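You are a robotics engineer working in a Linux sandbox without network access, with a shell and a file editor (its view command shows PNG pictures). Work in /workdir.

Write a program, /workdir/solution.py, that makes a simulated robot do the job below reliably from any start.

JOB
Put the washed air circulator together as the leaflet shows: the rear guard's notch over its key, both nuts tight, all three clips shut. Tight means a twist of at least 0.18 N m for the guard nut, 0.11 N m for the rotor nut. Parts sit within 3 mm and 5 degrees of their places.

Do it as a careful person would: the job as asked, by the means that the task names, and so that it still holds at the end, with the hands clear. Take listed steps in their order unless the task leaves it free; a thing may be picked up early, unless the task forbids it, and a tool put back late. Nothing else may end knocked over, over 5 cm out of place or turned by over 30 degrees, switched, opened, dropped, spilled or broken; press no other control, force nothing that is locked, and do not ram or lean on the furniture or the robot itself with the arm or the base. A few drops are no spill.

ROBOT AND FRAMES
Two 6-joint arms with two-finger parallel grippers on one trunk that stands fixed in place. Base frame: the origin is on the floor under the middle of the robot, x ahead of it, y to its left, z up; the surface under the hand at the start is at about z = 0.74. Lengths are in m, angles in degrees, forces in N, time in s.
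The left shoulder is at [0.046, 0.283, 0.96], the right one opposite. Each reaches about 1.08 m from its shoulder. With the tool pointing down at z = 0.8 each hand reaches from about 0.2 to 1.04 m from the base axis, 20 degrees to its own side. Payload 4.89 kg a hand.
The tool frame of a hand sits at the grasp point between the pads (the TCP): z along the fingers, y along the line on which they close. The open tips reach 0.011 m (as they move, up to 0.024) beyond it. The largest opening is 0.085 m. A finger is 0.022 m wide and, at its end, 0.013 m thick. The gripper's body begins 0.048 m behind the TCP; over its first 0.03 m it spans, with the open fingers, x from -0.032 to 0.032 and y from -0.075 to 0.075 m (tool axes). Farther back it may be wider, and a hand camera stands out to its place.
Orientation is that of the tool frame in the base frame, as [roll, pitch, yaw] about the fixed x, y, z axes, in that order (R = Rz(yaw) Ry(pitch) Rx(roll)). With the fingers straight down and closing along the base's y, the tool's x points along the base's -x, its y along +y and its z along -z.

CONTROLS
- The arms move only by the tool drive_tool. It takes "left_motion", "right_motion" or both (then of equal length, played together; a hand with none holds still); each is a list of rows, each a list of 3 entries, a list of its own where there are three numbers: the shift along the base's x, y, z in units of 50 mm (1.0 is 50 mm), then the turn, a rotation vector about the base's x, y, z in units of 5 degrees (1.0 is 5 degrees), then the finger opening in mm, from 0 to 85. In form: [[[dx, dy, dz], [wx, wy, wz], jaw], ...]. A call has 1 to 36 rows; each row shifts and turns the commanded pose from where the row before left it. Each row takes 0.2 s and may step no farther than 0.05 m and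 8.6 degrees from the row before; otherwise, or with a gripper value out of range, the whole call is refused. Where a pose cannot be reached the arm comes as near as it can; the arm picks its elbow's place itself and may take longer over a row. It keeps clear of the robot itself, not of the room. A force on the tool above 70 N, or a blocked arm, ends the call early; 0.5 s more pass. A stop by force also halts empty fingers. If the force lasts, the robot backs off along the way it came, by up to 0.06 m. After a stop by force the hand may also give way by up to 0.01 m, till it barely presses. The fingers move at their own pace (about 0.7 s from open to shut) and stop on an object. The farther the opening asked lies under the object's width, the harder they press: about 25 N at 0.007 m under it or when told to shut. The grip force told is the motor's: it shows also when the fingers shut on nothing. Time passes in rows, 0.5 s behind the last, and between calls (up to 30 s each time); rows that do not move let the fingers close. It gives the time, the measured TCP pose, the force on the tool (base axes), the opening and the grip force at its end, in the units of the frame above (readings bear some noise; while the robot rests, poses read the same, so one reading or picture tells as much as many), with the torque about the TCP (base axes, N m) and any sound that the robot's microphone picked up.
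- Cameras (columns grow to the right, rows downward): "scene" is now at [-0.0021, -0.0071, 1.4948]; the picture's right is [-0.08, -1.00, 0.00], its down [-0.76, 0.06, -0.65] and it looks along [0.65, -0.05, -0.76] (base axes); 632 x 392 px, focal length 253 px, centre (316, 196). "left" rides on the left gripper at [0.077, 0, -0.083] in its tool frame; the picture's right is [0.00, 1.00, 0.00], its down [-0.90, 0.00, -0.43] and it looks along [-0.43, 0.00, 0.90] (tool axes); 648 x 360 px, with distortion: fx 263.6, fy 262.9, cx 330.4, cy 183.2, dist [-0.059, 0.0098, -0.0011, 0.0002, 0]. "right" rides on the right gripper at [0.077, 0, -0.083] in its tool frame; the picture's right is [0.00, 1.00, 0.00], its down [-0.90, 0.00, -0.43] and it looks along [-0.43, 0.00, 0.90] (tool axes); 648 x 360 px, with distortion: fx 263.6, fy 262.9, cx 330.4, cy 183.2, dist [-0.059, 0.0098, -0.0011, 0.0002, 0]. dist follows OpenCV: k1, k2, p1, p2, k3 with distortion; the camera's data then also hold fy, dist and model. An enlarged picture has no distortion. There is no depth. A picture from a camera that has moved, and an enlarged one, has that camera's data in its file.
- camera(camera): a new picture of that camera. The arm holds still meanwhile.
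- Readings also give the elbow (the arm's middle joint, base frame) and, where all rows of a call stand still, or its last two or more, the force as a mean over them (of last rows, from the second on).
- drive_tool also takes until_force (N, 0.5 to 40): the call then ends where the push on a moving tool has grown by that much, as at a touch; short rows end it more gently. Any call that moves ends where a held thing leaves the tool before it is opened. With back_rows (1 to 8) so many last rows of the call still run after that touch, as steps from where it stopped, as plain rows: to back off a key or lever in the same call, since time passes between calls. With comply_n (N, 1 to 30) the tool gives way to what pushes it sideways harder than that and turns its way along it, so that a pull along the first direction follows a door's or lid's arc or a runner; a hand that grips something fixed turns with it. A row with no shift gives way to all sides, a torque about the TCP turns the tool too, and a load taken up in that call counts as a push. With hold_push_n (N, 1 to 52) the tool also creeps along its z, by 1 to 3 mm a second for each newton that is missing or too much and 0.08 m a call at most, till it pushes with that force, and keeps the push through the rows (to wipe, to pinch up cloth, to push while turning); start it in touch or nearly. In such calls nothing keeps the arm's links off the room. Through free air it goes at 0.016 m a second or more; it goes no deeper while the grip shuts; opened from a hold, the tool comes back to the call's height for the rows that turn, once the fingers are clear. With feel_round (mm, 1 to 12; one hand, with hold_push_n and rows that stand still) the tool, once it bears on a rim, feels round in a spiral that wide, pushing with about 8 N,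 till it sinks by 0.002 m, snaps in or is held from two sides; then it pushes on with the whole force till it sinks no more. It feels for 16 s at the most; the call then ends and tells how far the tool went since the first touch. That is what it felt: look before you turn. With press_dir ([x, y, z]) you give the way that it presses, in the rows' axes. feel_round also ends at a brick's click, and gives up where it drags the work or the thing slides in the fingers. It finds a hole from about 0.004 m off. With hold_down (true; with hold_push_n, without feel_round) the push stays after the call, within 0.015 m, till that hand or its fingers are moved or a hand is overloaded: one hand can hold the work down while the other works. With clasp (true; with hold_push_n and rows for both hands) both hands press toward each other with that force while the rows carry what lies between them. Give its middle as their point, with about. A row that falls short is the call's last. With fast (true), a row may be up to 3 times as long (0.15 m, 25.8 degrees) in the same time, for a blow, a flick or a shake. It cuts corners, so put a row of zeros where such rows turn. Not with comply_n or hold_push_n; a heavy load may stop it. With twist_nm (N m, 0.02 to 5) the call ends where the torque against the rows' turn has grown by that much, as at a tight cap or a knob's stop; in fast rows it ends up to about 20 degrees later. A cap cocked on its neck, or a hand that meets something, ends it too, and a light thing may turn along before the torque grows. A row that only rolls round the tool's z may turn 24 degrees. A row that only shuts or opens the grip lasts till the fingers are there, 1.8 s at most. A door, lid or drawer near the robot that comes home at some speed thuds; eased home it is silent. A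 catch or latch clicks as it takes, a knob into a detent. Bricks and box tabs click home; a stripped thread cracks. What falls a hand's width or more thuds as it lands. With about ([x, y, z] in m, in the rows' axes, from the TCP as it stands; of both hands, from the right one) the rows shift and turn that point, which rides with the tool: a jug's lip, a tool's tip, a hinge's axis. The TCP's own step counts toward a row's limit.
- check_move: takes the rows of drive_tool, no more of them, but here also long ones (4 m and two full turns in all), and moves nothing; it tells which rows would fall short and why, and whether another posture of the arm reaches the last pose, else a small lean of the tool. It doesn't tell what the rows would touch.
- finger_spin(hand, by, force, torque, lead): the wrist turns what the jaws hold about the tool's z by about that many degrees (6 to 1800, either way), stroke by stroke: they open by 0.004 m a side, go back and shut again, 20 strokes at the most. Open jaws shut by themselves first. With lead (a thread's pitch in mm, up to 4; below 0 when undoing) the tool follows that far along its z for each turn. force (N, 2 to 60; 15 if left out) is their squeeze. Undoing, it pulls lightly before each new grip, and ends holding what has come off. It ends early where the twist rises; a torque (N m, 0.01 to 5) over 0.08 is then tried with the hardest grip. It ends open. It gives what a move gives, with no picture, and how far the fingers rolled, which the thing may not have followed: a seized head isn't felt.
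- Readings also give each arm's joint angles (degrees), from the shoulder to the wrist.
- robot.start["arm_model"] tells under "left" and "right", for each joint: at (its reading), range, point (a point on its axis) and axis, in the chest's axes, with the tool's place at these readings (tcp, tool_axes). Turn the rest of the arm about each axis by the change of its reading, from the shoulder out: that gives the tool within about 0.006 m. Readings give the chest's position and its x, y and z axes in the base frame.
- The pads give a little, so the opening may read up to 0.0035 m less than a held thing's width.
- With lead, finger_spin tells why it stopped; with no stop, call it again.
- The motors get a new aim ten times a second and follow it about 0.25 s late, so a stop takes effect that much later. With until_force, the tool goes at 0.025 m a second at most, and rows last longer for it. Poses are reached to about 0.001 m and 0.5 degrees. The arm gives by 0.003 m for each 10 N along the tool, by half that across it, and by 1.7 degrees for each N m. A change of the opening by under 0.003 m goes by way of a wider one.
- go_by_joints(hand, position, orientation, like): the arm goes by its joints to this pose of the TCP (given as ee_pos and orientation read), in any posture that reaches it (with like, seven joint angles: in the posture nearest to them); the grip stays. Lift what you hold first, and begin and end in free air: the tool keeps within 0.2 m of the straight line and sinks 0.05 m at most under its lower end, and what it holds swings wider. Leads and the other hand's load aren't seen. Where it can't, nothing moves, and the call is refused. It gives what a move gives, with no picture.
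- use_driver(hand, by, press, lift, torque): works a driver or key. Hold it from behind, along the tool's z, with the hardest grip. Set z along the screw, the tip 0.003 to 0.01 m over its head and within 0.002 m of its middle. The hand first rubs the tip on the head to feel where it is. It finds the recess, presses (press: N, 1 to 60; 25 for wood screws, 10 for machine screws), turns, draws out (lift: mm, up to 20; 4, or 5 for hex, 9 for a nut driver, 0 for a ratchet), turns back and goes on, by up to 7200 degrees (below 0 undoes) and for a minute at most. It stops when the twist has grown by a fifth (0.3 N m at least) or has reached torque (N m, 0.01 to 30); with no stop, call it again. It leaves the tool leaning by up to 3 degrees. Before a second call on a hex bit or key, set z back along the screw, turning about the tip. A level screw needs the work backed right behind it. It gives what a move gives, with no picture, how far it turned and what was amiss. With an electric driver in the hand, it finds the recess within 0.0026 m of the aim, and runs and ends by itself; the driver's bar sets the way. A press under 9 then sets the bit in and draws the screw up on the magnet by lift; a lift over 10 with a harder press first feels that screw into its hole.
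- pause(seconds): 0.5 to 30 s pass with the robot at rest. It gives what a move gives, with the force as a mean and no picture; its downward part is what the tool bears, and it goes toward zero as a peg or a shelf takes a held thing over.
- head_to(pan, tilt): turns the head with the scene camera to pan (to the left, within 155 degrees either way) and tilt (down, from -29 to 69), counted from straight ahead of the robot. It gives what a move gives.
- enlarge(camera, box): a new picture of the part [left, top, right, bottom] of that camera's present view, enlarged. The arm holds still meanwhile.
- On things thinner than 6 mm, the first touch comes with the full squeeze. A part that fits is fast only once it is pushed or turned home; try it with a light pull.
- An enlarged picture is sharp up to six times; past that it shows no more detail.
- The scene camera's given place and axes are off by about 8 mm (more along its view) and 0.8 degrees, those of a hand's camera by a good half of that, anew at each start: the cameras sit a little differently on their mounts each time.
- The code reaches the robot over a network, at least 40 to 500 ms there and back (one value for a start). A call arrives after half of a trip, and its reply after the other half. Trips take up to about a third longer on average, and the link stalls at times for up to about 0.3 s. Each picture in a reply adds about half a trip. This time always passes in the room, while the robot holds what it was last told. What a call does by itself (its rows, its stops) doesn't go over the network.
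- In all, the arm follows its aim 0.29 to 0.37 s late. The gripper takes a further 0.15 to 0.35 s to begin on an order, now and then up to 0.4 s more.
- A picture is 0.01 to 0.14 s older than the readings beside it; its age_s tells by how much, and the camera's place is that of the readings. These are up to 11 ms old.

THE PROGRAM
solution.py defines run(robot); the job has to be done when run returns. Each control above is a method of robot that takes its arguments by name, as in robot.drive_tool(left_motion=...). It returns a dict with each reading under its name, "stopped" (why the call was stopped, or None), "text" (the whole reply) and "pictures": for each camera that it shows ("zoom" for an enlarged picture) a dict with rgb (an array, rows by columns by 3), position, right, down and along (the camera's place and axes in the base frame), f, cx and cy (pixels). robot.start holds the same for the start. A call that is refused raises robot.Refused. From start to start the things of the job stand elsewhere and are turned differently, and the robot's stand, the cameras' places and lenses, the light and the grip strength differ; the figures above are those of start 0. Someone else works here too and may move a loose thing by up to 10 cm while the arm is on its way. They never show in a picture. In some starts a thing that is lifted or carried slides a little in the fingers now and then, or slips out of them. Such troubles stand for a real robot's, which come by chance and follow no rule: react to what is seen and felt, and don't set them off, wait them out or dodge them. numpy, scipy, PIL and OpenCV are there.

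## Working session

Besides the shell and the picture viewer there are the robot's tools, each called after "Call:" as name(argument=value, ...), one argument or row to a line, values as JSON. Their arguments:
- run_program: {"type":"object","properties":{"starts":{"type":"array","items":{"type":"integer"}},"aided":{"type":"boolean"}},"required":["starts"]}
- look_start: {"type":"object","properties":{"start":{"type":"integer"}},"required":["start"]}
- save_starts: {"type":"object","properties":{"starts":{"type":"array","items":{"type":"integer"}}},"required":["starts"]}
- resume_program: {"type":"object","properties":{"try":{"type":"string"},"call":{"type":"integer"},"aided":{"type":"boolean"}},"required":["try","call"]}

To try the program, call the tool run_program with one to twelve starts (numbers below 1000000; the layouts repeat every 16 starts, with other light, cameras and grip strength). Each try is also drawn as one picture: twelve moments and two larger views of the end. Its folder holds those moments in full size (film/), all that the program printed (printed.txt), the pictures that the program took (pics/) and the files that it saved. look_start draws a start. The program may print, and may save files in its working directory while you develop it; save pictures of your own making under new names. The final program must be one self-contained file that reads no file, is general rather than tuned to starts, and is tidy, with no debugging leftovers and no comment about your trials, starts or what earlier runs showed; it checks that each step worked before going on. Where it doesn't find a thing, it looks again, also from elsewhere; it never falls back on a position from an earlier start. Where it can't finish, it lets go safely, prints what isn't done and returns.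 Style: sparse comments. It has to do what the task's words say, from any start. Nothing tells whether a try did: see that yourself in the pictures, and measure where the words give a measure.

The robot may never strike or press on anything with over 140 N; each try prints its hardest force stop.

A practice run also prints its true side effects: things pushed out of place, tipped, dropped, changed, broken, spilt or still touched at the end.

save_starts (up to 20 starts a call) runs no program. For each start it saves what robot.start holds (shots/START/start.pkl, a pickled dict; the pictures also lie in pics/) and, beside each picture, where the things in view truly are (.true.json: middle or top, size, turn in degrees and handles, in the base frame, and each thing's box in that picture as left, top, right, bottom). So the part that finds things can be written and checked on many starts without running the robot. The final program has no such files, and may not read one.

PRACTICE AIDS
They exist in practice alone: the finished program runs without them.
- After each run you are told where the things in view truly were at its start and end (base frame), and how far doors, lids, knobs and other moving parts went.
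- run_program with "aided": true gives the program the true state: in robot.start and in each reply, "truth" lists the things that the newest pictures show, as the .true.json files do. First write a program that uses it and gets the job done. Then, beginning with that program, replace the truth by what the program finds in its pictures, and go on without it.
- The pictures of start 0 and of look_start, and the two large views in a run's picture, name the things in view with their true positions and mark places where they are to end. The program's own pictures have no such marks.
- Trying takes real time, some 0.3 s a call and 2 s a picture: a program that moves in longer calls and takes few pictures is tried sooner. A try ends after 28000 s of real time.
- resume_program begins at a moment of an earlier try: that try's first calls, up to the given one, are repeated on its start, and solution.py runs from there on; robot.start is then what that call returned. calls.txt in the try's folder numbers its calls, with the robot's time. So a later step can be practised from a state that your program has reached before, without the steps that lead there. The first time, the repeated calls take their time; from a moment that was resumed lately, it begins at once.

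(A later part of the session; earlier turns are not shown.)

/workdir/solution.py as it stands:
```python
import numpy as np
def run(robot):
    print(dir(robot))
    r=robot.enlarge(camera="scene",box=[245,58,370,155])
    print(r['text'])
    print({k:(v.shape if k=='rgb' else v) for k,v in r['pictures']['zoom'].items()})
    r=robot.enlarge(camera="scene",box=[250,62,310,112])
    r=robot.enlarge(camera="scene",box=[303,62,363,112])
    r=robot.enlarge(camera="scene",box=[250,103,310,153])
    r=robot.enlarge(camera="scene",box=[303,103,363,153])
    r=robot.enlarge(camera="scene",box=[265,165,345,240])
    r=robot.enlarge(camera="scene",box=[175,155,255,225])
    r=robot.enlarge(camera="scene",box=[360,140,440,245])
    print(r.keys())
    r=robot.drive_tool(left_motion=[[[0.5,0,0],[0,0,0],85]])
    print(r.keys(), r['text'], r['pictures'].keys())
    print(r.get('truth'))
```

Call:
run_program(
  starts=[3],
  aided=true,
)

```text
start 3: the program ran to its end; ended at 2 s after 9 calls; force stops 0; side effects: none; picture: runs/003_start3/film.png
truly, at the start (base frame, m): circulator motor middle [0.687, 0.079, 0.824], turned 90.0 degrees; rear wire guard middle [0.757, 0.38, 0.761], turned 93.0 degrees; rotor middle [0.981, -0.214, 0.754], turned 169.0 degrees; front wire guard middle [0.711, -0.22, 0.769], turned -151.0 degrees; guard nut middle [0.998, 0.23, 0.748], turned -65.0 degrees; rotor nut middle [0.878, 0.025, 0.751], turned 46.0 degrees; left guard clip middle [0.718, 0.285, 0.777], turned to -0.0 degrees (shut 90.0, open 0.0); right guard clip middle [0.707, 0.471, 0.777], turned to -0.0 degrees (shut 90.0, open 0.0)
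truly, at the end (base frame, m): circulator motor middle [0.687, 0.079, 0.824], turned 90.0 degrees; rear wire guard middle [0.757, 0.38, 0.761], turned 93.0 degrees; rotor middle [0.981, -0.214, 0.754], turned 169.0 degrees; front wire guard middle [0.711, -0.22, 0.769], turned -151.0 degrees; guard nut middle [0.998, 0.23, 0.748], turned -65.0 degrees; rotor nut middle [0.878, 0.025, 0.751], turned 46.0 degrees; left guard clip middle [0.718, 0.285, 0.777], turned to -0.0 degrees (shut 90.0, open 0.0); right guard clip middle [0.707, 0.471, 0.777], turned to -0.0 degrees (shut 90.0, open 0.0)
truly, parts that move: left guard clip turns from 90 (shut) to 0 (open) degrees: -0 at the start, -0 to -0 on the way, -0 at the end; right guard clip turns from 90 (shut) to 0 (open) degrees: -0 at the start, -0 to -0 on the way, -0 at the end
s own', 'truth', 'pictures'])
dict_keys(['stopped', 'text', 'clock', 'left_ee_pos', 'left_orientation', 'left_force', 'left_ft_torque', 'left_finger_gap', 'left_grasp_force', 'left_joint angles', 'left_elbow', 'right_ee_pos', 'right_orientation', 'right_force', 'right_ft_torque', 'right_finger_gap', 'right_grasp_force', 'right_joint angles', 'right_elbow', "left joints allow a turn about the tool's z of", 'chest position', 'chest axes', 'head pan, tilt', 'truth', 'pictures']) clock: 2.4
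left_ee_pos: [0.6029, 0.2372, 1.1236]
left_orientation: [180.0, -0.1, -180.0]
left_force: [0.1, 0.4, -0.4]
left_ft_torque: [0.0, 0.03, 0.01]
left_finger_gap: 0.0851
left_grasp_force: 0.1
left_joint angles: [5.1, 8.9, 0.0, 83.2, 92.0, 90.0, 5.1]
left_elbow: [0.1256, 0.4071, 1.3792]
right_ee_pos: [0.5178, -0.2146, 1.0755]
right_orientation: [-180.0, 0.0, -180.0]
right_force: [-0.1, -0.6, 0.1]
right_ft_torque: [-0.03, 0.04, 0.02]
right_finger_gap: 0.0853
right_grasp_force: 0.0
right_joint angles: [8.7, -0.4, 0.0, 100.3, 100.0, 90.0, 8.7]
right_elbow: [0.0567, -0.4129, 1.3853]
left joints allow a turn about the tool's z of: [180.0, -170.0]
chest position: [0.0, 0.0001, 0.96]
chest axes: [[1.0, 0.0, -0.0001], [0.0, 1.0, 0.0], [0.0001, 0.0, 1.0]]
head pan, tilt: [3.4, 44.2] dict_keys([])
[{'name': 'circulator motor', 'centre': [0.687, 0.079, 0.824], 'size': [0.15, 0.15, 0.169], 'yaw': 90.0, 'tilt': 0, 'foot_top_z': [0.74, 0.909]}, {'name': 'rear wire guard', 'centre': [0.757, 0.38, 0.761], 'size': [0.182, 0.201, 0.042], 'yaw': 93.0, 'tilt': 0, 'foot_top_z': [0.74, 0.782]}, {'name': 'rotor', 'centre': [0.981, -0.214, 0.754], 'size': [0.14, 0.138, 0.028], 'yaw': 169.0, 'tilt': 0, 'foot_top_z': [0.74, 0.768]}, {'name': 'front wire guard', 'centre': [0.711, -0.22, 0.769], 'size': [0.182, 0.182, 0.059], 'yaw': -151.0, 'tilt': 0, 'foot_top_z': [0.74, 0.799]}, {'name': 'guard nut', 'centre': [0.998, 0.23, 0.748], 'size': [0.044, 0.044, 0.015], 'yaw': -65.0, 'tilt': 0, 'foot_top_z': [0.74, 0.755]}, {'name': 'rotor nut', 'centre': [0.878, 0.025, 0.751], 'size': [0.028, 0.028, 0.021], 'yaw': 46.0, 'tilt': 0, 'foot_top_z': [0.74, 0.761]}, {'name': 'left guard clip', 'centre': [0.718, 0.285, 0.777], 'moves': 'turns', 'axis': [-0.89, 0.45, 0.0], 'pivot': [0.723, 0.295, 0.776], 'now': -0.0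, 'shut_open': [90.0, 0.0]}, {'name': 'right guard clip', 'centre': [0.707, 0.471, 0.777], 'moves': 'turns', 'axis': [0.84, 0.55, 0.0], 'pivot': [0.714, 0.461, 0.776], 'now': -0.0, 'shut_open': [90.0, 0.0]}]
```

```bash
cd /workdir; ls -R runs/003_start3; head -c 3500 runs/003_start3/printed.txt; cat runs/003_start3/calls.txt
```

```text
runs/003_start3:
calls.txt
film
film.png
pics
printed.txt
solution.py

runs/003_start3/film:
00_0s.png
01_0s.png
02_0s.png
03_0s.png
04_0s.png
05_0s.png
06_2s.png
07_2s.png
08_2s.png
09_2s.png
10_2s.png
11_2s.png

runs/003_start3/pics:
000_left.json
000_left.png
000_right.json
000_right.png
000_scene.json
000_scene.png
001_zoom.json
001_zoom.png
002_zoom.json
002_zoom.png
003_zoom.json
003_zoom.png
004_zoom.json
004_zoom.png
005_zoom.json
005_zoom.png
006_zoom.json
006_zoom.png
007_zoom.json
007_zoom.png
008_zoom.json
008_zoom.png
['Refused', '__class__', '__delattr__', '__dict__', '__dir__', '__doc__', '__eq__', '__firstlineno__', '__format__', '__ge__', '__getattr__', '__getattribute__', '__getstate__', '__gt__', '__hash__', '__init__', '__init_subclass__', '__le__', '__lt__', '__module__', '__ne__', '__new__', '__reduce__', '__reduce_ex__', '__repr__', '__setattr__', '__sizeof__', '__static_attributes__', '__str__', '__subclasshook__', '__weakref__', '_answer', '_n', 'start']
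4.04 times; it has an f, cx and cy of its own
{'position': array([0.0033, 0.0054, 1.5029]), 'right': array([ 0.0596, -0.9982,  0.    ]), 'down': array([-0.696 , -0.0415, -0.7169]), 'along': array([ 0.7156,  0.0427, -0.6972]), 'f': 1293.9, 'cx': 350.4, 'cy': 557.7, 'age_s': 0.032, 'rgb': (392, 632, 3)}
dict_keys(['stopped', 'text', '3.73 times; it has an f, cx and cy of its own', 'truth', 'pictures'])
dict_keys(['stopped', 'text', 'clock', 'left_ee_pos', 'left_orientation', 'left_force', 'left_ft_torque', 'left_finger_gap', 'left_grasp_force', 'left_joint angles', 'left_elbow', 'right_ee_pos', 'right_orientation', 'right_force', 'right_ft_torque', 'right_finger_gap', 'right_grasp_force', 'right_joint angles', 'right_elbow', "left joints allow a turn about the tool's z of", 'chest position', 'chest axes', 'head pan, tilt', 'truth', 'pictures']) clock: 2.4
left_ee_pos: [0.6029, 0.2372, 1.1236]
left_orientation: [180.0, -0.1, -180.0]
left_force: [0.1, 0.4, -0.4]
left_ft_torque: [0.0, 0.03, 0.01]
left_finger_gap: 0.0851
left_grasp_force: 0.1
left_joint angles: [5.1, 8.9, 0.0, 83.2, 92.0, 90.0, 5.1]
left_elbow: [0.1256, 0.4071, 1.3792]
right_ee_pos: [0.5178, -0.2146, 1.0755]
right_orientation: [-180.0, 0.0, -180.0]
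right_force: [-0.1, -0.6, 0.1]
right_ft_torque: [-0.03, 0.04, 0.02]
right_finger_gap: 0.0853
right_grasp_force: 0.0
right_joint angles: [8.7, -0.4, 0.0, 100.3, 100.0, 90.0, 8.7]
right_elbow: [0.0567, -0.4129, 1.3853]
left joints allow a turn about the tool's z of: [180.0, -170.0]
chest position: [0.0, 0.0001, 0.96]
chest axes: [[1.0, 0.0, -0.0001], [0.0, 1.0, 0.0], [0.0001, 0.0, 1.0]]
head pan, tilt: [3.4, 44.2] dict_keys([])
[{'name': 'circulator motor', 'centre': [0.687, 0.079, 0.824], 'size': [0.15, 0.15, 0.169], 'yaw': 90.0, 'tilt': 0, 'foot_top_z': [0.74, 0.909]}, {'name': 'rear wire guard', 'centre': [0.757, 0.38, 0.761], 'size': [0.182, 0.201, 0.042], 'yaw': 93.0, 'tilt': 0, 'foot_top_z': [0.74, 0.782]}, {'name': 'rotor', 'centre': [0.981, -0.214, 0.754], 'size': [0.14, 0.138, 0.028], 'yaw': 169.0, 'tilt': 0, 'foot_top_z': [0.74, 0.768]}, {'name': 'front wire guard', 'centre': [0.711, -0.22, 0.769], 'size': [0.182, 0.182, 0.059], 'yaw': -151.0, 'tilt': 0, 'foot_top_z': [0.74, 0.799]}, {'name': 'guard nut', 'centre': [0.998, 0.23, 0.748], 'size': [0.044, 0.044, 0.015], 'yaw': -65.0, 'tilt': 0, 'foot_top_z': [0.74, 0.755]}, {'name': 'rotor nut', 'centre': [0.878, 0.025, 0.751], 'size': [0.028, 0.028, 0.021], 'yaw': 46.0, 'tilt': 0, 'foot_top_z': [0.74, 0.761]}, {'name': 'left guard clip', 'centre': [0.718, 0.285, 0.777], 'moves': 'turns', 'axis': [-0.89, 0.45, 0.0], 'pivot': [0.723, 0.295, 0.776], 'now': -0.0, 'shut_open': [90.0, 0.0]}, {'name': 'right guard clip', 'centre': [0.707, 0.471, 0.777], 'moves': 'turns', 'axis': [0.84, 0.55, 0.0], 'pivot': [0.714, 0.461, 0.776], 'now': -0.0, 'shut_open': [90.0, 0.0]}]
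1 0.1 s enlarge
2 0.3 s enlarge
3 0.5 s enlarge
4 0.6 s enlarge
5 0.8 s enlarge
6 1.0 s enlarge
7 1.2 s enlarge
8 1.3 s enlarge
9 2.4 s drive_tool
```

```bash
cd /workdir; cat > mont.py <<'E'
import sys
from PIL import Image, ImageDraw
out=sys.argv[1]; n=int(sys.argv[2]); fs=sys.argv[3:]
ims=[Image.open(f).convert('RGB') for f in fs]
w=max(i.width for i in ims);h=max(i.height for i in ims)
W=Image.new('RGB',(w*n,h*((len(ims)+n-1)//n)))
for k,i in enumerate(ims):
    ImageDraw.Draw(i).text((2,2),fs[k].split('/')[-1],fill=(255,255,0))
    W.paste(i,(w*(k%n),h*(k//n)))
W.save(out)
E
python3 mont.py pics/m.png 2 runs/003_start3/pics/00[2-5]_zoom.png;python3 mont.py pics/m2.png 2 runs/003_start3/pics/00[1678]_zoom.png
```

```text
(no output)
```

View /workdir/pics/m.png

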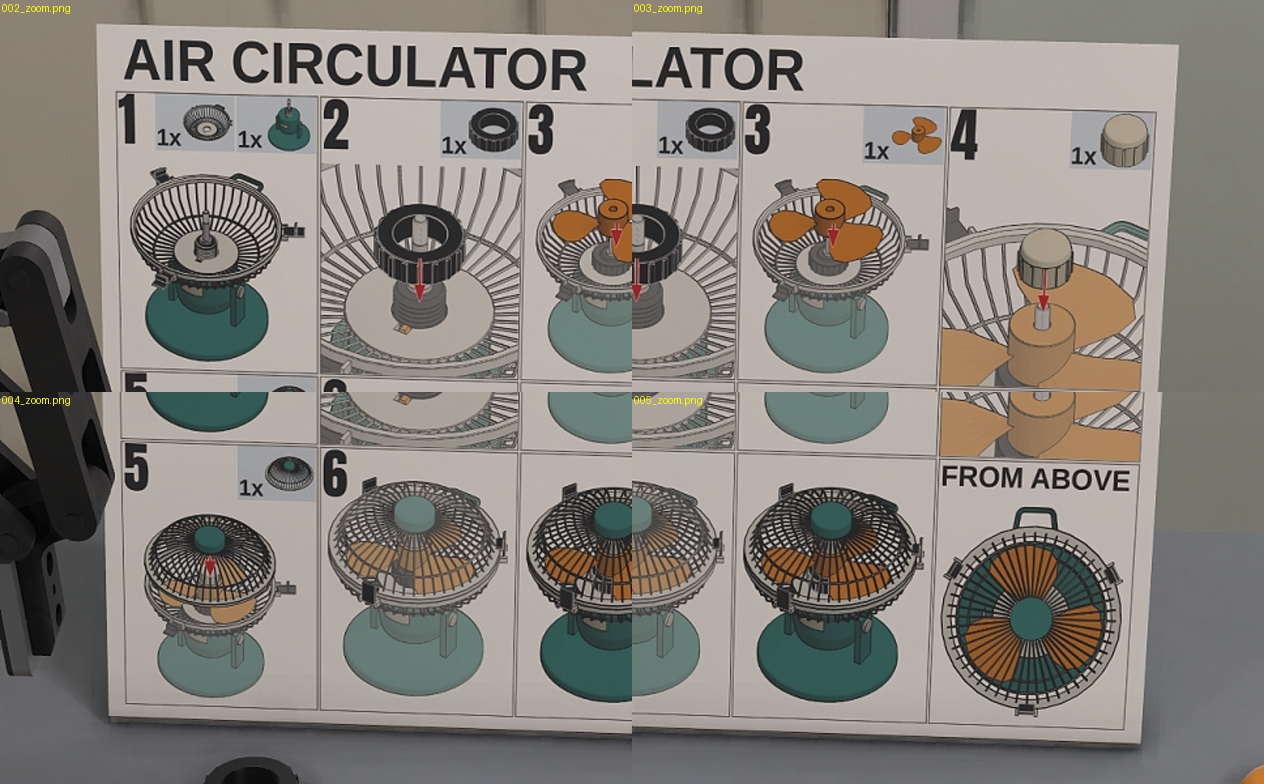

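View /workdir/pics/m2.png

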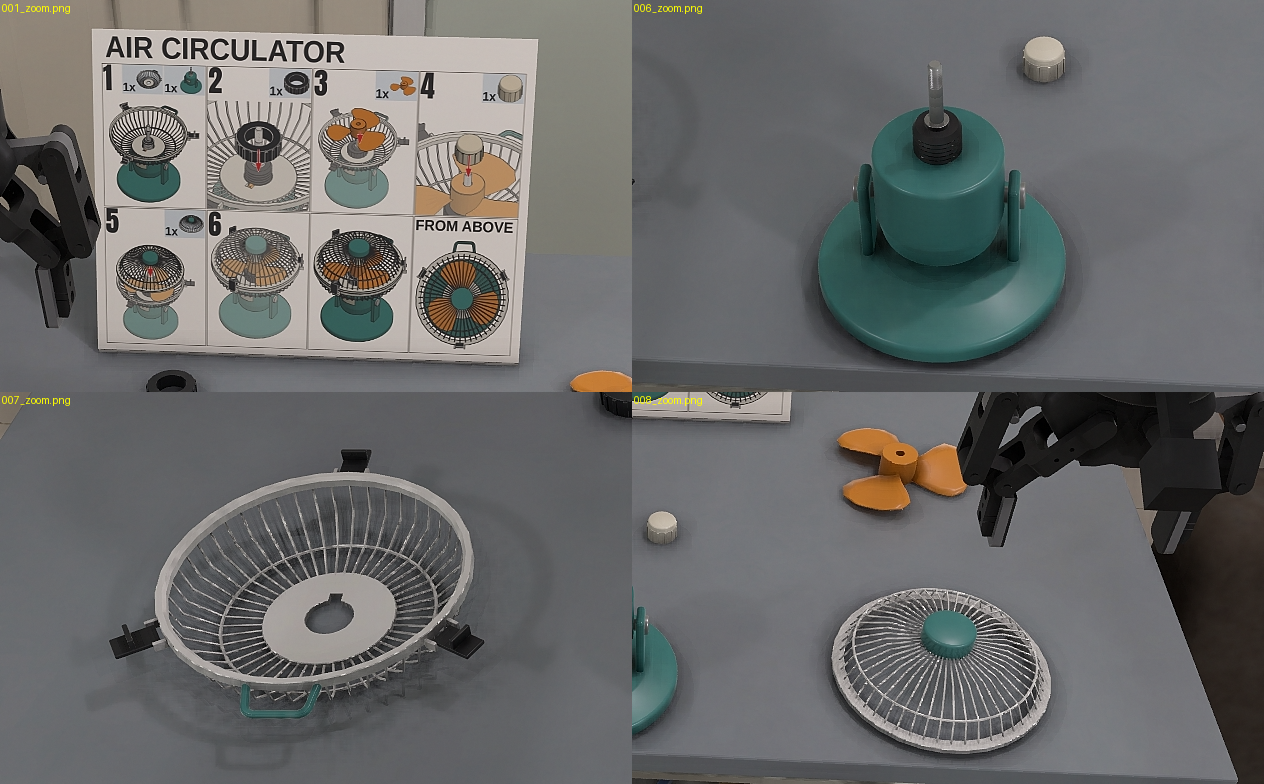

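```bash
cd /workdir; python3 -c "
import pickle,json,numpy as np
for i in range(16):
    T={}
    for c in ['scene','left','right']:
        for t in json.load(open(f'shots/{i}/pics/000_{c}.true.json'))['things']: T[t['name']]=t
    o=''
    for n in ['circulator motor','rear wire guard','guard nut','rotor','rotor nut','front wire guard']:
        if n not in T: o+='   ?          ';continue
        c=np.array(T[n]['centre'][:2])
        o+='%s %.2f/%.2f | '%(n[:7],np.hypot(*(c-[.06,.42])),np.hypot(*(c-[.06,-.42])))
    print('%2d'%i,o, T.get('leaflet',{}).get('centre'))
"
python3 mont.py pics/m.png 4 $(for i in 6 10 13 14 1 8 3 12; do echo shots/$i/pics/000_left.png shots/$i/pics/000_right.png; done)

```

```text
 0 circula 0.90/0.72 | rear wi 0.68/0.50 | guard n 0.81/0.91 | rotor 0.97/0.99 | rotor n 0.84/0.84 | front w 1.13/0.98 |  [0.795, 0.26, 0.873]
 1 circula 0.74/0.89 | rear wi 0.84/1.14 | guard n 0.92/0.99 | rotor 1.05/0.91 | rotor n 0.99/0.94 | front w 0.85/0.74 |  None
 2 circula 0.81/0.86 | rear wi 0.71/1.08 | guard n 0.93/1.07 | rotor 1.11/0.94 | rotor n 0.98/0.91 | front w 0.96/0.72 |  None
 3 circula 0.71/0.80 | rear wi 0.70/1.06 | guard n 0.96/1.14 | rotor 1.12/0.94 | rotor n 0.91/0.93 | front w 0.91/0.68 |  None
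 4 circula 0.74/0.95 | rear wi 0.73/1.16 | guard n 0.62/0.87 | rotor 1.02/0.94 | rotor n 0.84/1.05 | front w 0.84/0.72 |  None
 5 circula 1.01/0.76 | rear wi 0.75/0.52 | guard n 0.86/0.66 | rotor 1.00/0.96 | rotor n 0.83/0.78 | front w 1.16/0.96 |  [0.916, 0.156, 0.873]
 6 circula 0.87/0.83 | rear wi 0.72/0.58 | guard n 0.68/0.80 | rotor 1.06/1.16 | rotor n 0.81/0.93 | front w 1.11/1.01 |  [0.759, 0.288, 0.873]
 7 circula 0.76/0.89 | rear wi 0.75/1.13 | guard n 0.91/1.04 | rotor 1.06/0.92 | rotor n 0.98/1.05 | front w 0.90/0.70 |  None
 8 circula 0.76/0.97 | rear wi 0.73/1.14 | guard n 0.84/0.88 | rotor 1.08/0.92 |    ?          front w 0.92/0.69 |  None
 9 circula 0.74/0.92 | rear wi 0.71/1.17 | guard n 0.90/1.07 | rotor 1.06/0.94 | rotor n 0.81/1.11 | front w 0.84/0.76 |  None
10 circula 0.86/0.79 | rear wi 0.76/0.47 | guard n 0.97/0.63 | rotor 1.01/0.99 | rotor n 0.68/0.71 | front w 1.19/1.02 |  [0.788, 0.163, 0.873]
11 circula 0.73/0.87 | rear wi 0.72/1.10 | guard n 0.91/0.99 | rotor 1.11/0.95 | rotor n 0.99/1.07 | front w 0.87/0.73 |  None
12 circula 0.70/0.88 | rear wi 0.74/1.20 | guard n 0.81/1.05 | rotor 1.03/0.95 | rotor n 0.72/1.01 | front w 0.81/0.78 |  None
13 circula 0.90/0.67 | rear wi 0.70/0.45 | guard n 0.64/0.66 | rotor 1.01/0.99 | rotor n 0.77/0.72 | front w 1.19/1.01 |  [0.824, 0.202, 0.873]
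14 circula 0.98/0.78 | rear wi 0.75/0.52 | guard n 0.80/0.74 | rotor 1.02/1.02 | rotor n 0.69/0.67 | front w 1.19/1.04 |  [0.786, 0.216, 0.873]
15 circula 0.81/0.91 | rear wi 0.72/1.09 | guard n 0.97/1.02 | rotor 1.04/0.91 | rotor n 0.96/1.08 | front w 0.89/0.71 |  None
```

View /workdir/pics/m.png

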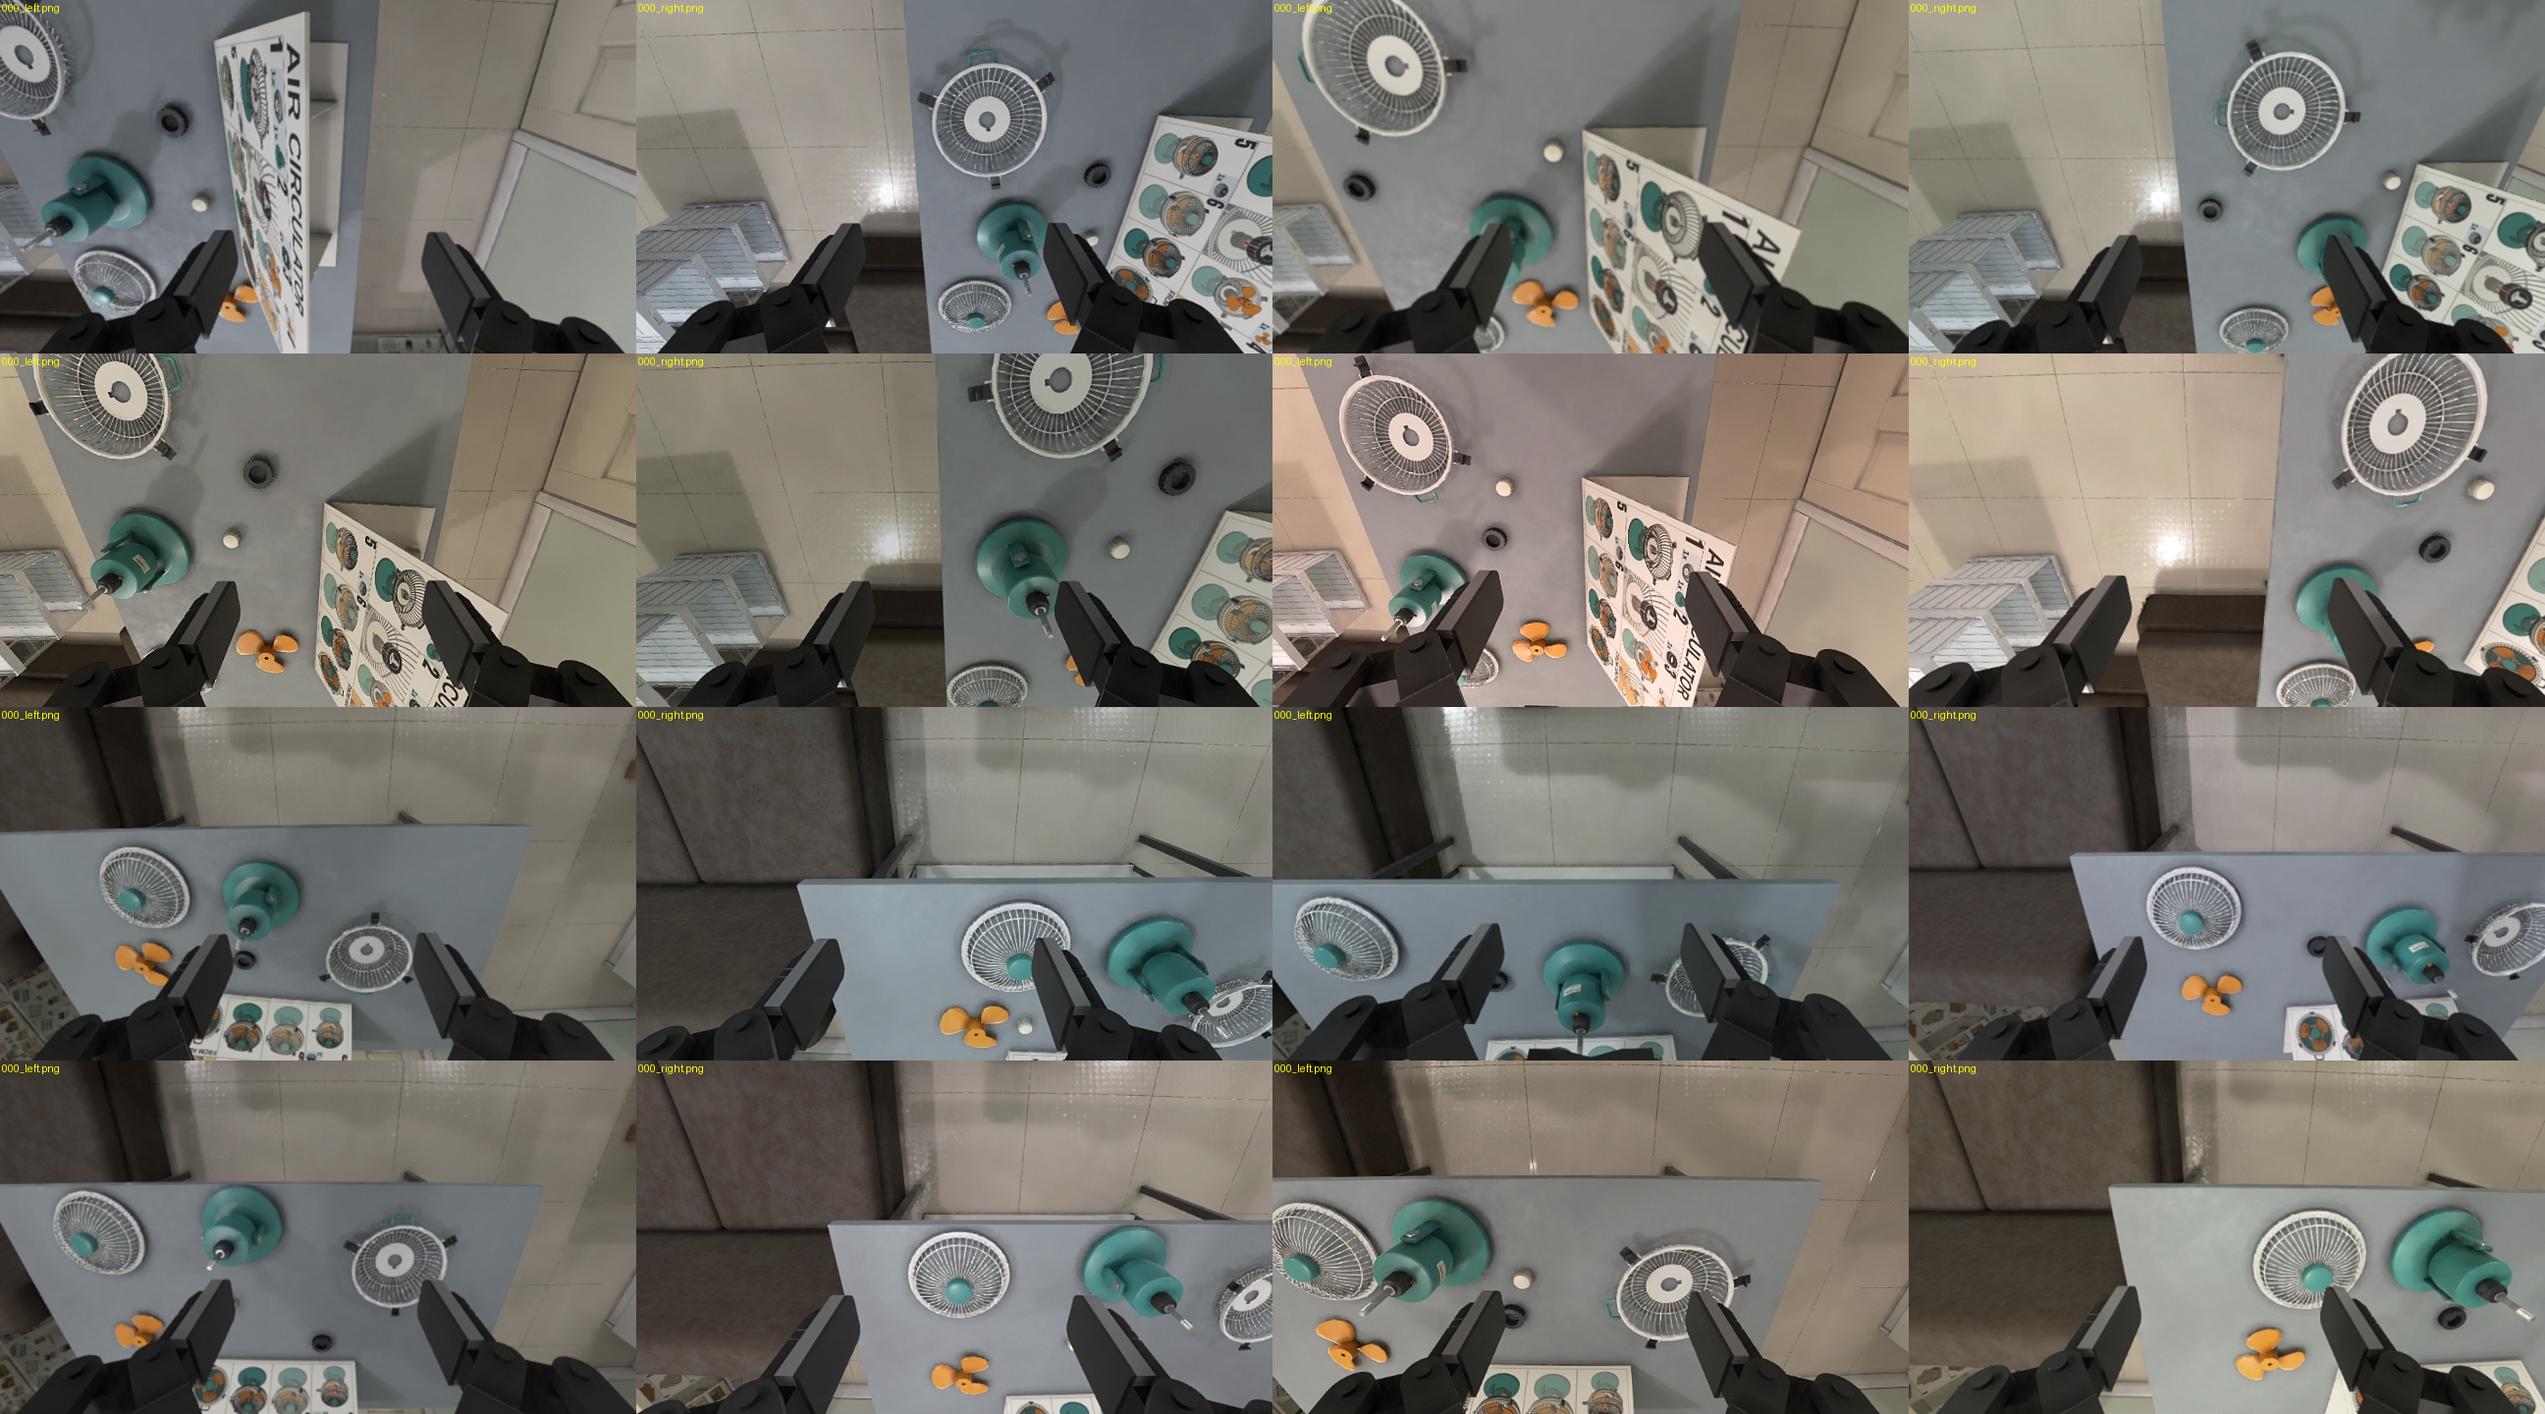

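```bash
mkdir -p /workdir/dev; cd /workdir; cat > dev/x0.py <<'E'
import numpy as np, pickle
from scipy.spatial.transform import Rotation as Rot
def ori(yaw=0,lean=0,az=0):
    R=Rot.from_euler('z',yaw,degrees=True).as_matrix()@np.diag([-1.,1,-1])
    a=np.radians(az)
    return Rot.from_rotvec(np.radians(lean)*np.array([np.sin(a),-np.cos(a),0])).as_matrix()@R
class H:
    def __init__(s,robot,hand):
        s.r=robot;s.h=hand;s.upd(robot.start);s.jaw=min(85,s.gap*1000)
    def upd(s,r):
        h=s.h
        if h+'_ee_pos' in r:
            s.p=np.array(r[h+'_ee_pos']);s.R=Rot.from_euler('xyz',r[h+'_orientation'],degrees=True).as_matrix()
            s.gap=r[h+'_finger_gap'];s.f=np.array(r[h+'_force']);s.tq=np.array(r[h+'_ft_torque']);s.last=r
        return r
    def show(s,t=''):
        r=s.last;h=s.h
        print(t,'t',r['clock'],s.p,r[h+'_orientation'],'F',s.f,'T',s.tq,'gap',s.gap,r[h+'_grasp_force'],r[h+'_joint angles'],r['stopped'],{k:v for k,v in r.items() if not k.startswith(('left','right','chest','head','text','pict','truth','clock','stopped'))})
    def move(s,p=None,R=None,jaw=None,step=.04,ang=8,d=None,hold=0,**k):
        if d is not None:p=s.p+d
        p=s.p if p is None else np.array(p,float);R=s.R if R is None else R
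        if jaw is not None:s.jaw=jaw
        dp=p-s.p;w=Rot.from_matrix(R@s.R.T).as_rotvec(degrees=True)
        n=max(1,int(np.ceil(max(np.linalg.norm(dp)/step,np.linalg.norm(w)/ang))))
        rows=[[list(dp/n/.05),list(w/n/5),float(s.jaw)]]*n+[[[0,0,0],[0,0,0],float(s.jaw)]]*hold
        while rows:
            r=s.upd(s.r.drive_tool(**{s.h+'_motion':rows[:36]},**k));rows=rows[36:]
            if r['stopped']:break
        return r
    def grip(s,jaw):
        s.jaw=jaw
        return s.upd(s.r.drive_tool(**{s.h+'_motion':[[[0,0,0],[0,0,0],float(jaw)]]}))
    def cam(s):
        return s.r.camera(camera=s.h)
    def zoom(s,P,rad):
        C=s.p+s.R@[.077,0,-.083]
        v=s.R.T@(np.array(P)-C)
        x=v[1];y=v@[-.902,0,-.431];z=v@[-.431,0,.902]
        u=330.4+263.6*x/z;w=183.2+263*y/z;k=263*rad/z
        b=[max(0,u-k*1.8),max(0,w-k),min(648,u+k*1.8),min(360,w+k)]
        return s.r.enlarge(camera=s.h,box=[int(a) for a in b])
    def view(s,P,dist,R,off=0):
        a=np.radians(25.5-off)
        d=R@np.array([-np.sin(a),0,np.cos(a)])
        C=np.array(P)-d*dist
        s.move(C-R@[.077,0,-.083],R);s.show('view')
def T(robot,name):
    for t in robot.start['truth']:
        if t['name']==name:return t
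E
cat > dev/e1.py <<'E'
def run(robot):
    L=H(robot,'left');Rr=H(robot,'right')
    m=np.array([.687,.079,.87])
    r=robot.check_move(right_motion=[[[(0.981-.5177)/.05,0,(.77-1.0756)/.05],[0,0,0],85]]);print(r)
    r=robot.check_move(right_motion=[[[(0.95-.5177)/.05,0,(.77-1.0756)/.05],[0,0,0],85]]);print(r)
    for yaw in (0,90,-90):
        L.view(m,.18,ori(yaw),20);L.cam();L.zoom(m,.04)
    L.move(d=[0,0,.05])
    L.view(m,.25,ori(-90,50,-90),0);L.cam();L.zoom(m,.05)
    L.move(d=[0,0,.15])
    g=np.array([.757,.385,.76])
    L.view(g,.3,ori(0),15);L.cam();L.zoom(g,.12);L.zoom(g-[0,0,.02],.04)
    c=np.array([0.718,0.285,0.777])
    L.view(c,.15,ori(0),10);L.cam();L.zoom(c,.025)
    L.view(c,.2,ori(-20,35,-20),0);L.cam();L.zoom(c,.025)
    L.move(d=[0,0,.1])
    n=np.array([0.998,0.23,0.748])
    L.view(n,.19,ori(0,10,0),0);L.cam();L.zoom(n,.03)
    n=np.array([0.878,0.025,0.75])
    L.move(d=[0,0,.1])
    L.view(n,.3,ori(0,0,0),0);L.cam();L.zoom(n,.03)
    L.move(d=[0,0,.1])
    L.move([.6,.4,1.1],ori())
    n=np.array([0.981,-0.214,0.754])
    Rr.view(n,.2,ori(0,20,0),0);Rr.cam();Rr.zoom(n,.075);Rr.zoom(n,.025)
    Rr.move(d=[0,0,.1])
    n=np.array([0.711,-0.22,0.769])
    Rr.view(n,.25,ori(0,0,0),20);Rr.cam();Rr.zoom(n,.1)
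    Rr.view(n,.28,ori(0,35,0),0);Rr.cam();Rr.zoom(n,.06)
E
cat dev/x0.py dev/e1.py > solution.py
```

```text
(no output)
```

Call:
run_program(
  starts=[3],
  aided=true,
)

```text
start 3: the program ran to its end; ended at 46 s after 47 calls; force stops 0; side effects: none; picture: runs/004_start3/film.png
truly, at the start (base frame, m): circulator motor middle [0.687, 0.079, 0.824], turned 90.0 degrees; rear wire guard middle [0.757, 0.38, 0.761], turned 93.0 degrees; rotor middle [0.981, -0.214, 0.754], turned 169.0 degrees; front wire guard middle [0.711, -0.22, 0.769], turned -151.0 degrees; guard nut middle [0.998, 0.23, 0.748], turned -65.0 degrees; rotor nut middle [0.878, 0.025, 0.751], turned 46.0 degrees; left guard clip middle [0.718, 0.285, 0.777], turned to -0.0 degrees (shut 90.0, open 0.0); right guard clip middle [0.707, 0.471, 0.777], turned to -0.0 degrees (shut 90.0, open 0.0)
truly, at the end (base frame, m): circulator motor middle [0.687, 0.079, 0.824], turned 90.0 degrees; rear wire guard middle [0.757, 0.38, 0.761], turned 93.0 degrees; rotor middle [0.981, -0.214, 0.754], turned 169.0 degrees; front wire guard middle [0.711, -0.22, 0.769], turned -151.0 degrees; guard nut middle [0.998, 0.23, 0.748], turned -65.0 degrees; rotor nut middle [0.878, 0.025, 0.751], turned 46.0 degrees; right guard clip middle [0.707, 0.471, 0.777], turned to -0.0 degrees (shut 90.0, open 0.0); left guard clip middle [0.718, 0.285, 0.777], turned to -0.0 degrees (shut 90.0, open 0.0); lower guard clip middle [0.874, 0.387, 0.777], turned to -0.0 degrees (shut 90.0, open 0.0)
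truly, parts that move: left guard clip turns from 90 (shut) to 0 (open) degrees: -0 at the start, -0 to -0 on the way, -0 at the end; right guard clip turns from 90 (shut) to 0 (open) degrees: -0 at the start, -0 to -0 on the way, -0 at the end; lower guard clip turns from 90 (shut) to 0 (open) degrees: -0 at the start, -0 to -0 on the way, -0 at the end
oot_top_z': [0.74, 0.755]}, {'name': 'rotor nut', 'centre': [0.878, 0.025, 0.751], 'size': [0.028, 0.028, 0.021], 'yaw': 46.0, 'tilt': 0, 'foot_top_z': [0.74, 0.761]}, {'name': 'left guard clip', 'centre': [0.718, 0.285, 0.777], 'moves': 'turns', 'axis': [-0.89, 0.45, 0.0], 'pivot': [0.723, 0.295, 0.776], 'now': -0.0, 'shut_open': [90.0, 0.0]}, {'name': 'right guard clip', 'centre': [0.707, 0.471, 0.777], 'moves': 'turns', 'axis': [0.84, 0.55, 0.0], 'pivot': [0.714, 0.461, 0.776], 'now': -0.0, 'shut_open': [90.0, 0.0]}], 'pictures': {}}
view t 2.4 [0.7463 0.0796 0.9666] [179.9, -0.1, -180.0] F [ 0.1  0.3 -0.4] T [0.01 0.02 0.01] gap 0.0851 0.1 [16.3, 39.6, 0.0, 62.0, 101.5, 90.0, 16.3] None {}
view t 6.0 [0.6879 0.1385 0.9663] [-179.7, -0.1, -90.0] F [-0.1  0.3 -0.7] T [ 0.   -0.01 -0.01] gap 0.0851 0.1 [12.9, 28.4, 0.0, 80.3, 109.1, 90.0, 103.0] None {}
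view t 9.1 [0.6894 0.0942 0.9666] [179.6, -0.1, -20.9] F [-0.7  0.3 -0.1] T [ 0.01  0.02 -0.03] gap 0.0851 0.1 [16.3, 31.2, 0.0, 75.8, 107.1, 89.6, 175.4] None {}
view t 11.7 [0.6893 0.0972 1.0165] [178.9, 0.1, -20.5] F [-0.5  0.8 -0.2] T [ 0.   -0.01  0.01] gap 0.0851 0.1 [15.9, 29.4, 0.0, 71.0, 100.2, 88.9, 175.4] None {}
view t 18.5 [0.7778 0.3841 0.9725] [-179.6, 0.0, -179.9] F [-0.3  0.1 -0.5] T [-0.03 -0.01  0.03] gap 0.0851 0.0 [-8.0, 32.4, 0.0, 73.0, 105.4, 89.6, -7.9] None {}
view t 20.8 [0.7545 0.2852 0.8378] [179.9, 0.1, 179.8] F [-0.2 -0.6 -0.3] T [ 0.02  0.   -0.02] gap 0.0851 0.1 [0.1, 38.6, 0.0, 84.2, 122.9, 90.1, -0.1] None {}
view t 23.0 [0.6592 0.3069 0.8524] [179.7, 35.0, 160.0] F [-0.1 -0.6  0.5] T [0.   0.   0.02] gap 0.0851 0.0 [-8.3, 25.5, 0.0, 126.2, 183.5, 74.5, -23.8] None {}
view t 27.4 [0.9781 0.2305 0.8337] [-179.9, 10.2, 179.9] F [-0.1  0.1 -0.6] T [ 0.01  0.01 -0.01] gap 0.0851 0.0 [3.6, 69.7, 0.0, 28.2, 108.0, 90.5, 3.4] None {}
view t 31.5 [0.826  0.0248 0.9378] [179.9, -0.1, -179.9] F [ 0.9  0.  -0.3] T [ 0.01  0.02 -0.04] gap 0.0851 0.0 [18.3, 57.9, 0.0, 32.9, 90.7, 90.0, 18.4] None {}
view t 40.0 [ 0.9378 -0.213   0.842 ] [179.9, 19.8, 179.8] F [-0.8 -0.2  0.2] T [ 0.01 -0.01 -0.05] gap 0.0853 0.1 [5.2, 57.1, 0.0, 56.1, 132.9, 91.7, 5.1] None {}
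view t 43.7 [ 0.765  -0.2207  0.9351] [-179.9, 0.4, -179.9] F [-0.3 -1.1  0.1] T [-0.04 -0.03  0.02] gap 0.0853 0.1 [5.3, 35.8, 0.0, 73.3, 109.5, 90.1, 5.2] None {}
view t 45.8 [ 0.5777 -0.2203  0.8832] [180.0, 34.8, -179.8] F [-0.4 -0.4 -0.1] T [ 0.03 -0.03 -0.03] gap 0.0853 0.1 [9.5, 17.7, 0.0, 132.4, 184.5, 95.3, 7.6] None {}
```

```bash
cd /workdir; cut -c1-500 runs/004_start3/printed.txt | head -3; ls runs/004_start3/pics/*.png | xargs -n1 basename | tr '\n' ' '; python3 mont.py pics/m.png 3 $(ls runs/004_start3/pics/*.png | sed -n 4,15p); python3 mont.py pics/m2.png 3 $(ls runs/004_start3/pics/*.png | sed -n 16,30p)
```

```text
{'stopped': None, 'text': 'right hand would fall short: row 1 (row 1: joint 3 at its end (1 is at the shoulder); short by 0.022 m and 0.0 degrees; no clear posture reaches the last pose from here; it does with the tool turned by [21.0, -21.0, 0.0] degrees about the base axes)', 'right hand would fall short': 'row 1 (row 1: joint 3 at its end (1 is at the shoulder); short by 0.022 m and 0.0 degrees; no clear posture reaches the last pose from here; it does with the tool turned by [21.0, -21.0, 0.
{'stopped': None, 'text': 'every row is in reach', 'every row is in reach': '', 'truth': [{'name': 'circulator motor', 'centre': [0.687, 0.079, 0.824], 'size': [0.15, 0.15, 0.169], 'yaw': 90.0, 'tilt': 0, 'foot_top_z': [0.74, 0.909]}, {'name': 'rear wire guard', 'centre': [0.757, 0.38, 0.761], 'size': [0.182, 0.201, 0.042], 'yaw': 93.0, 'tilt': 0, 'foot_top_z': [0.74, 0.782]}, {'name': 'rotor', 'centre': [0.981, -0.214, 0.754], 'size': [0.14, 0.138, 0.028], 'yaw': 169.0, 'tilt': 0, 'foot_top_z':
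view t 2.4 [0.7463 0.0796 0.9666] [179.9, -0.1, -180.0] F [ 0.1  0.3 -0.4] T [0.01 0.02 0.01] gap 0.0851 0.1 [16.3, 39.6, 0.0, 62.0, 101.5, 90.0, 16.3] None {}
000_left.png 000_right.png 000_scene.png 004_left.png 005_zoom.png 008_left.png 009_zoom.png 011_left.png 012_zoom.png 016_left.png 017_zoom.png 021_left.png 022_zoom.png 023_zoom.png 025_left.png 026_zoom.png 028_left.png 029_zoom.png 033_left.png 034_zoom.png 038_left.png 039_zoom.png 044_right.png 045_zoom.png 046_zoom.png 049_right.png 050_zoom.png 053_right.png 054_zoom.png 
```

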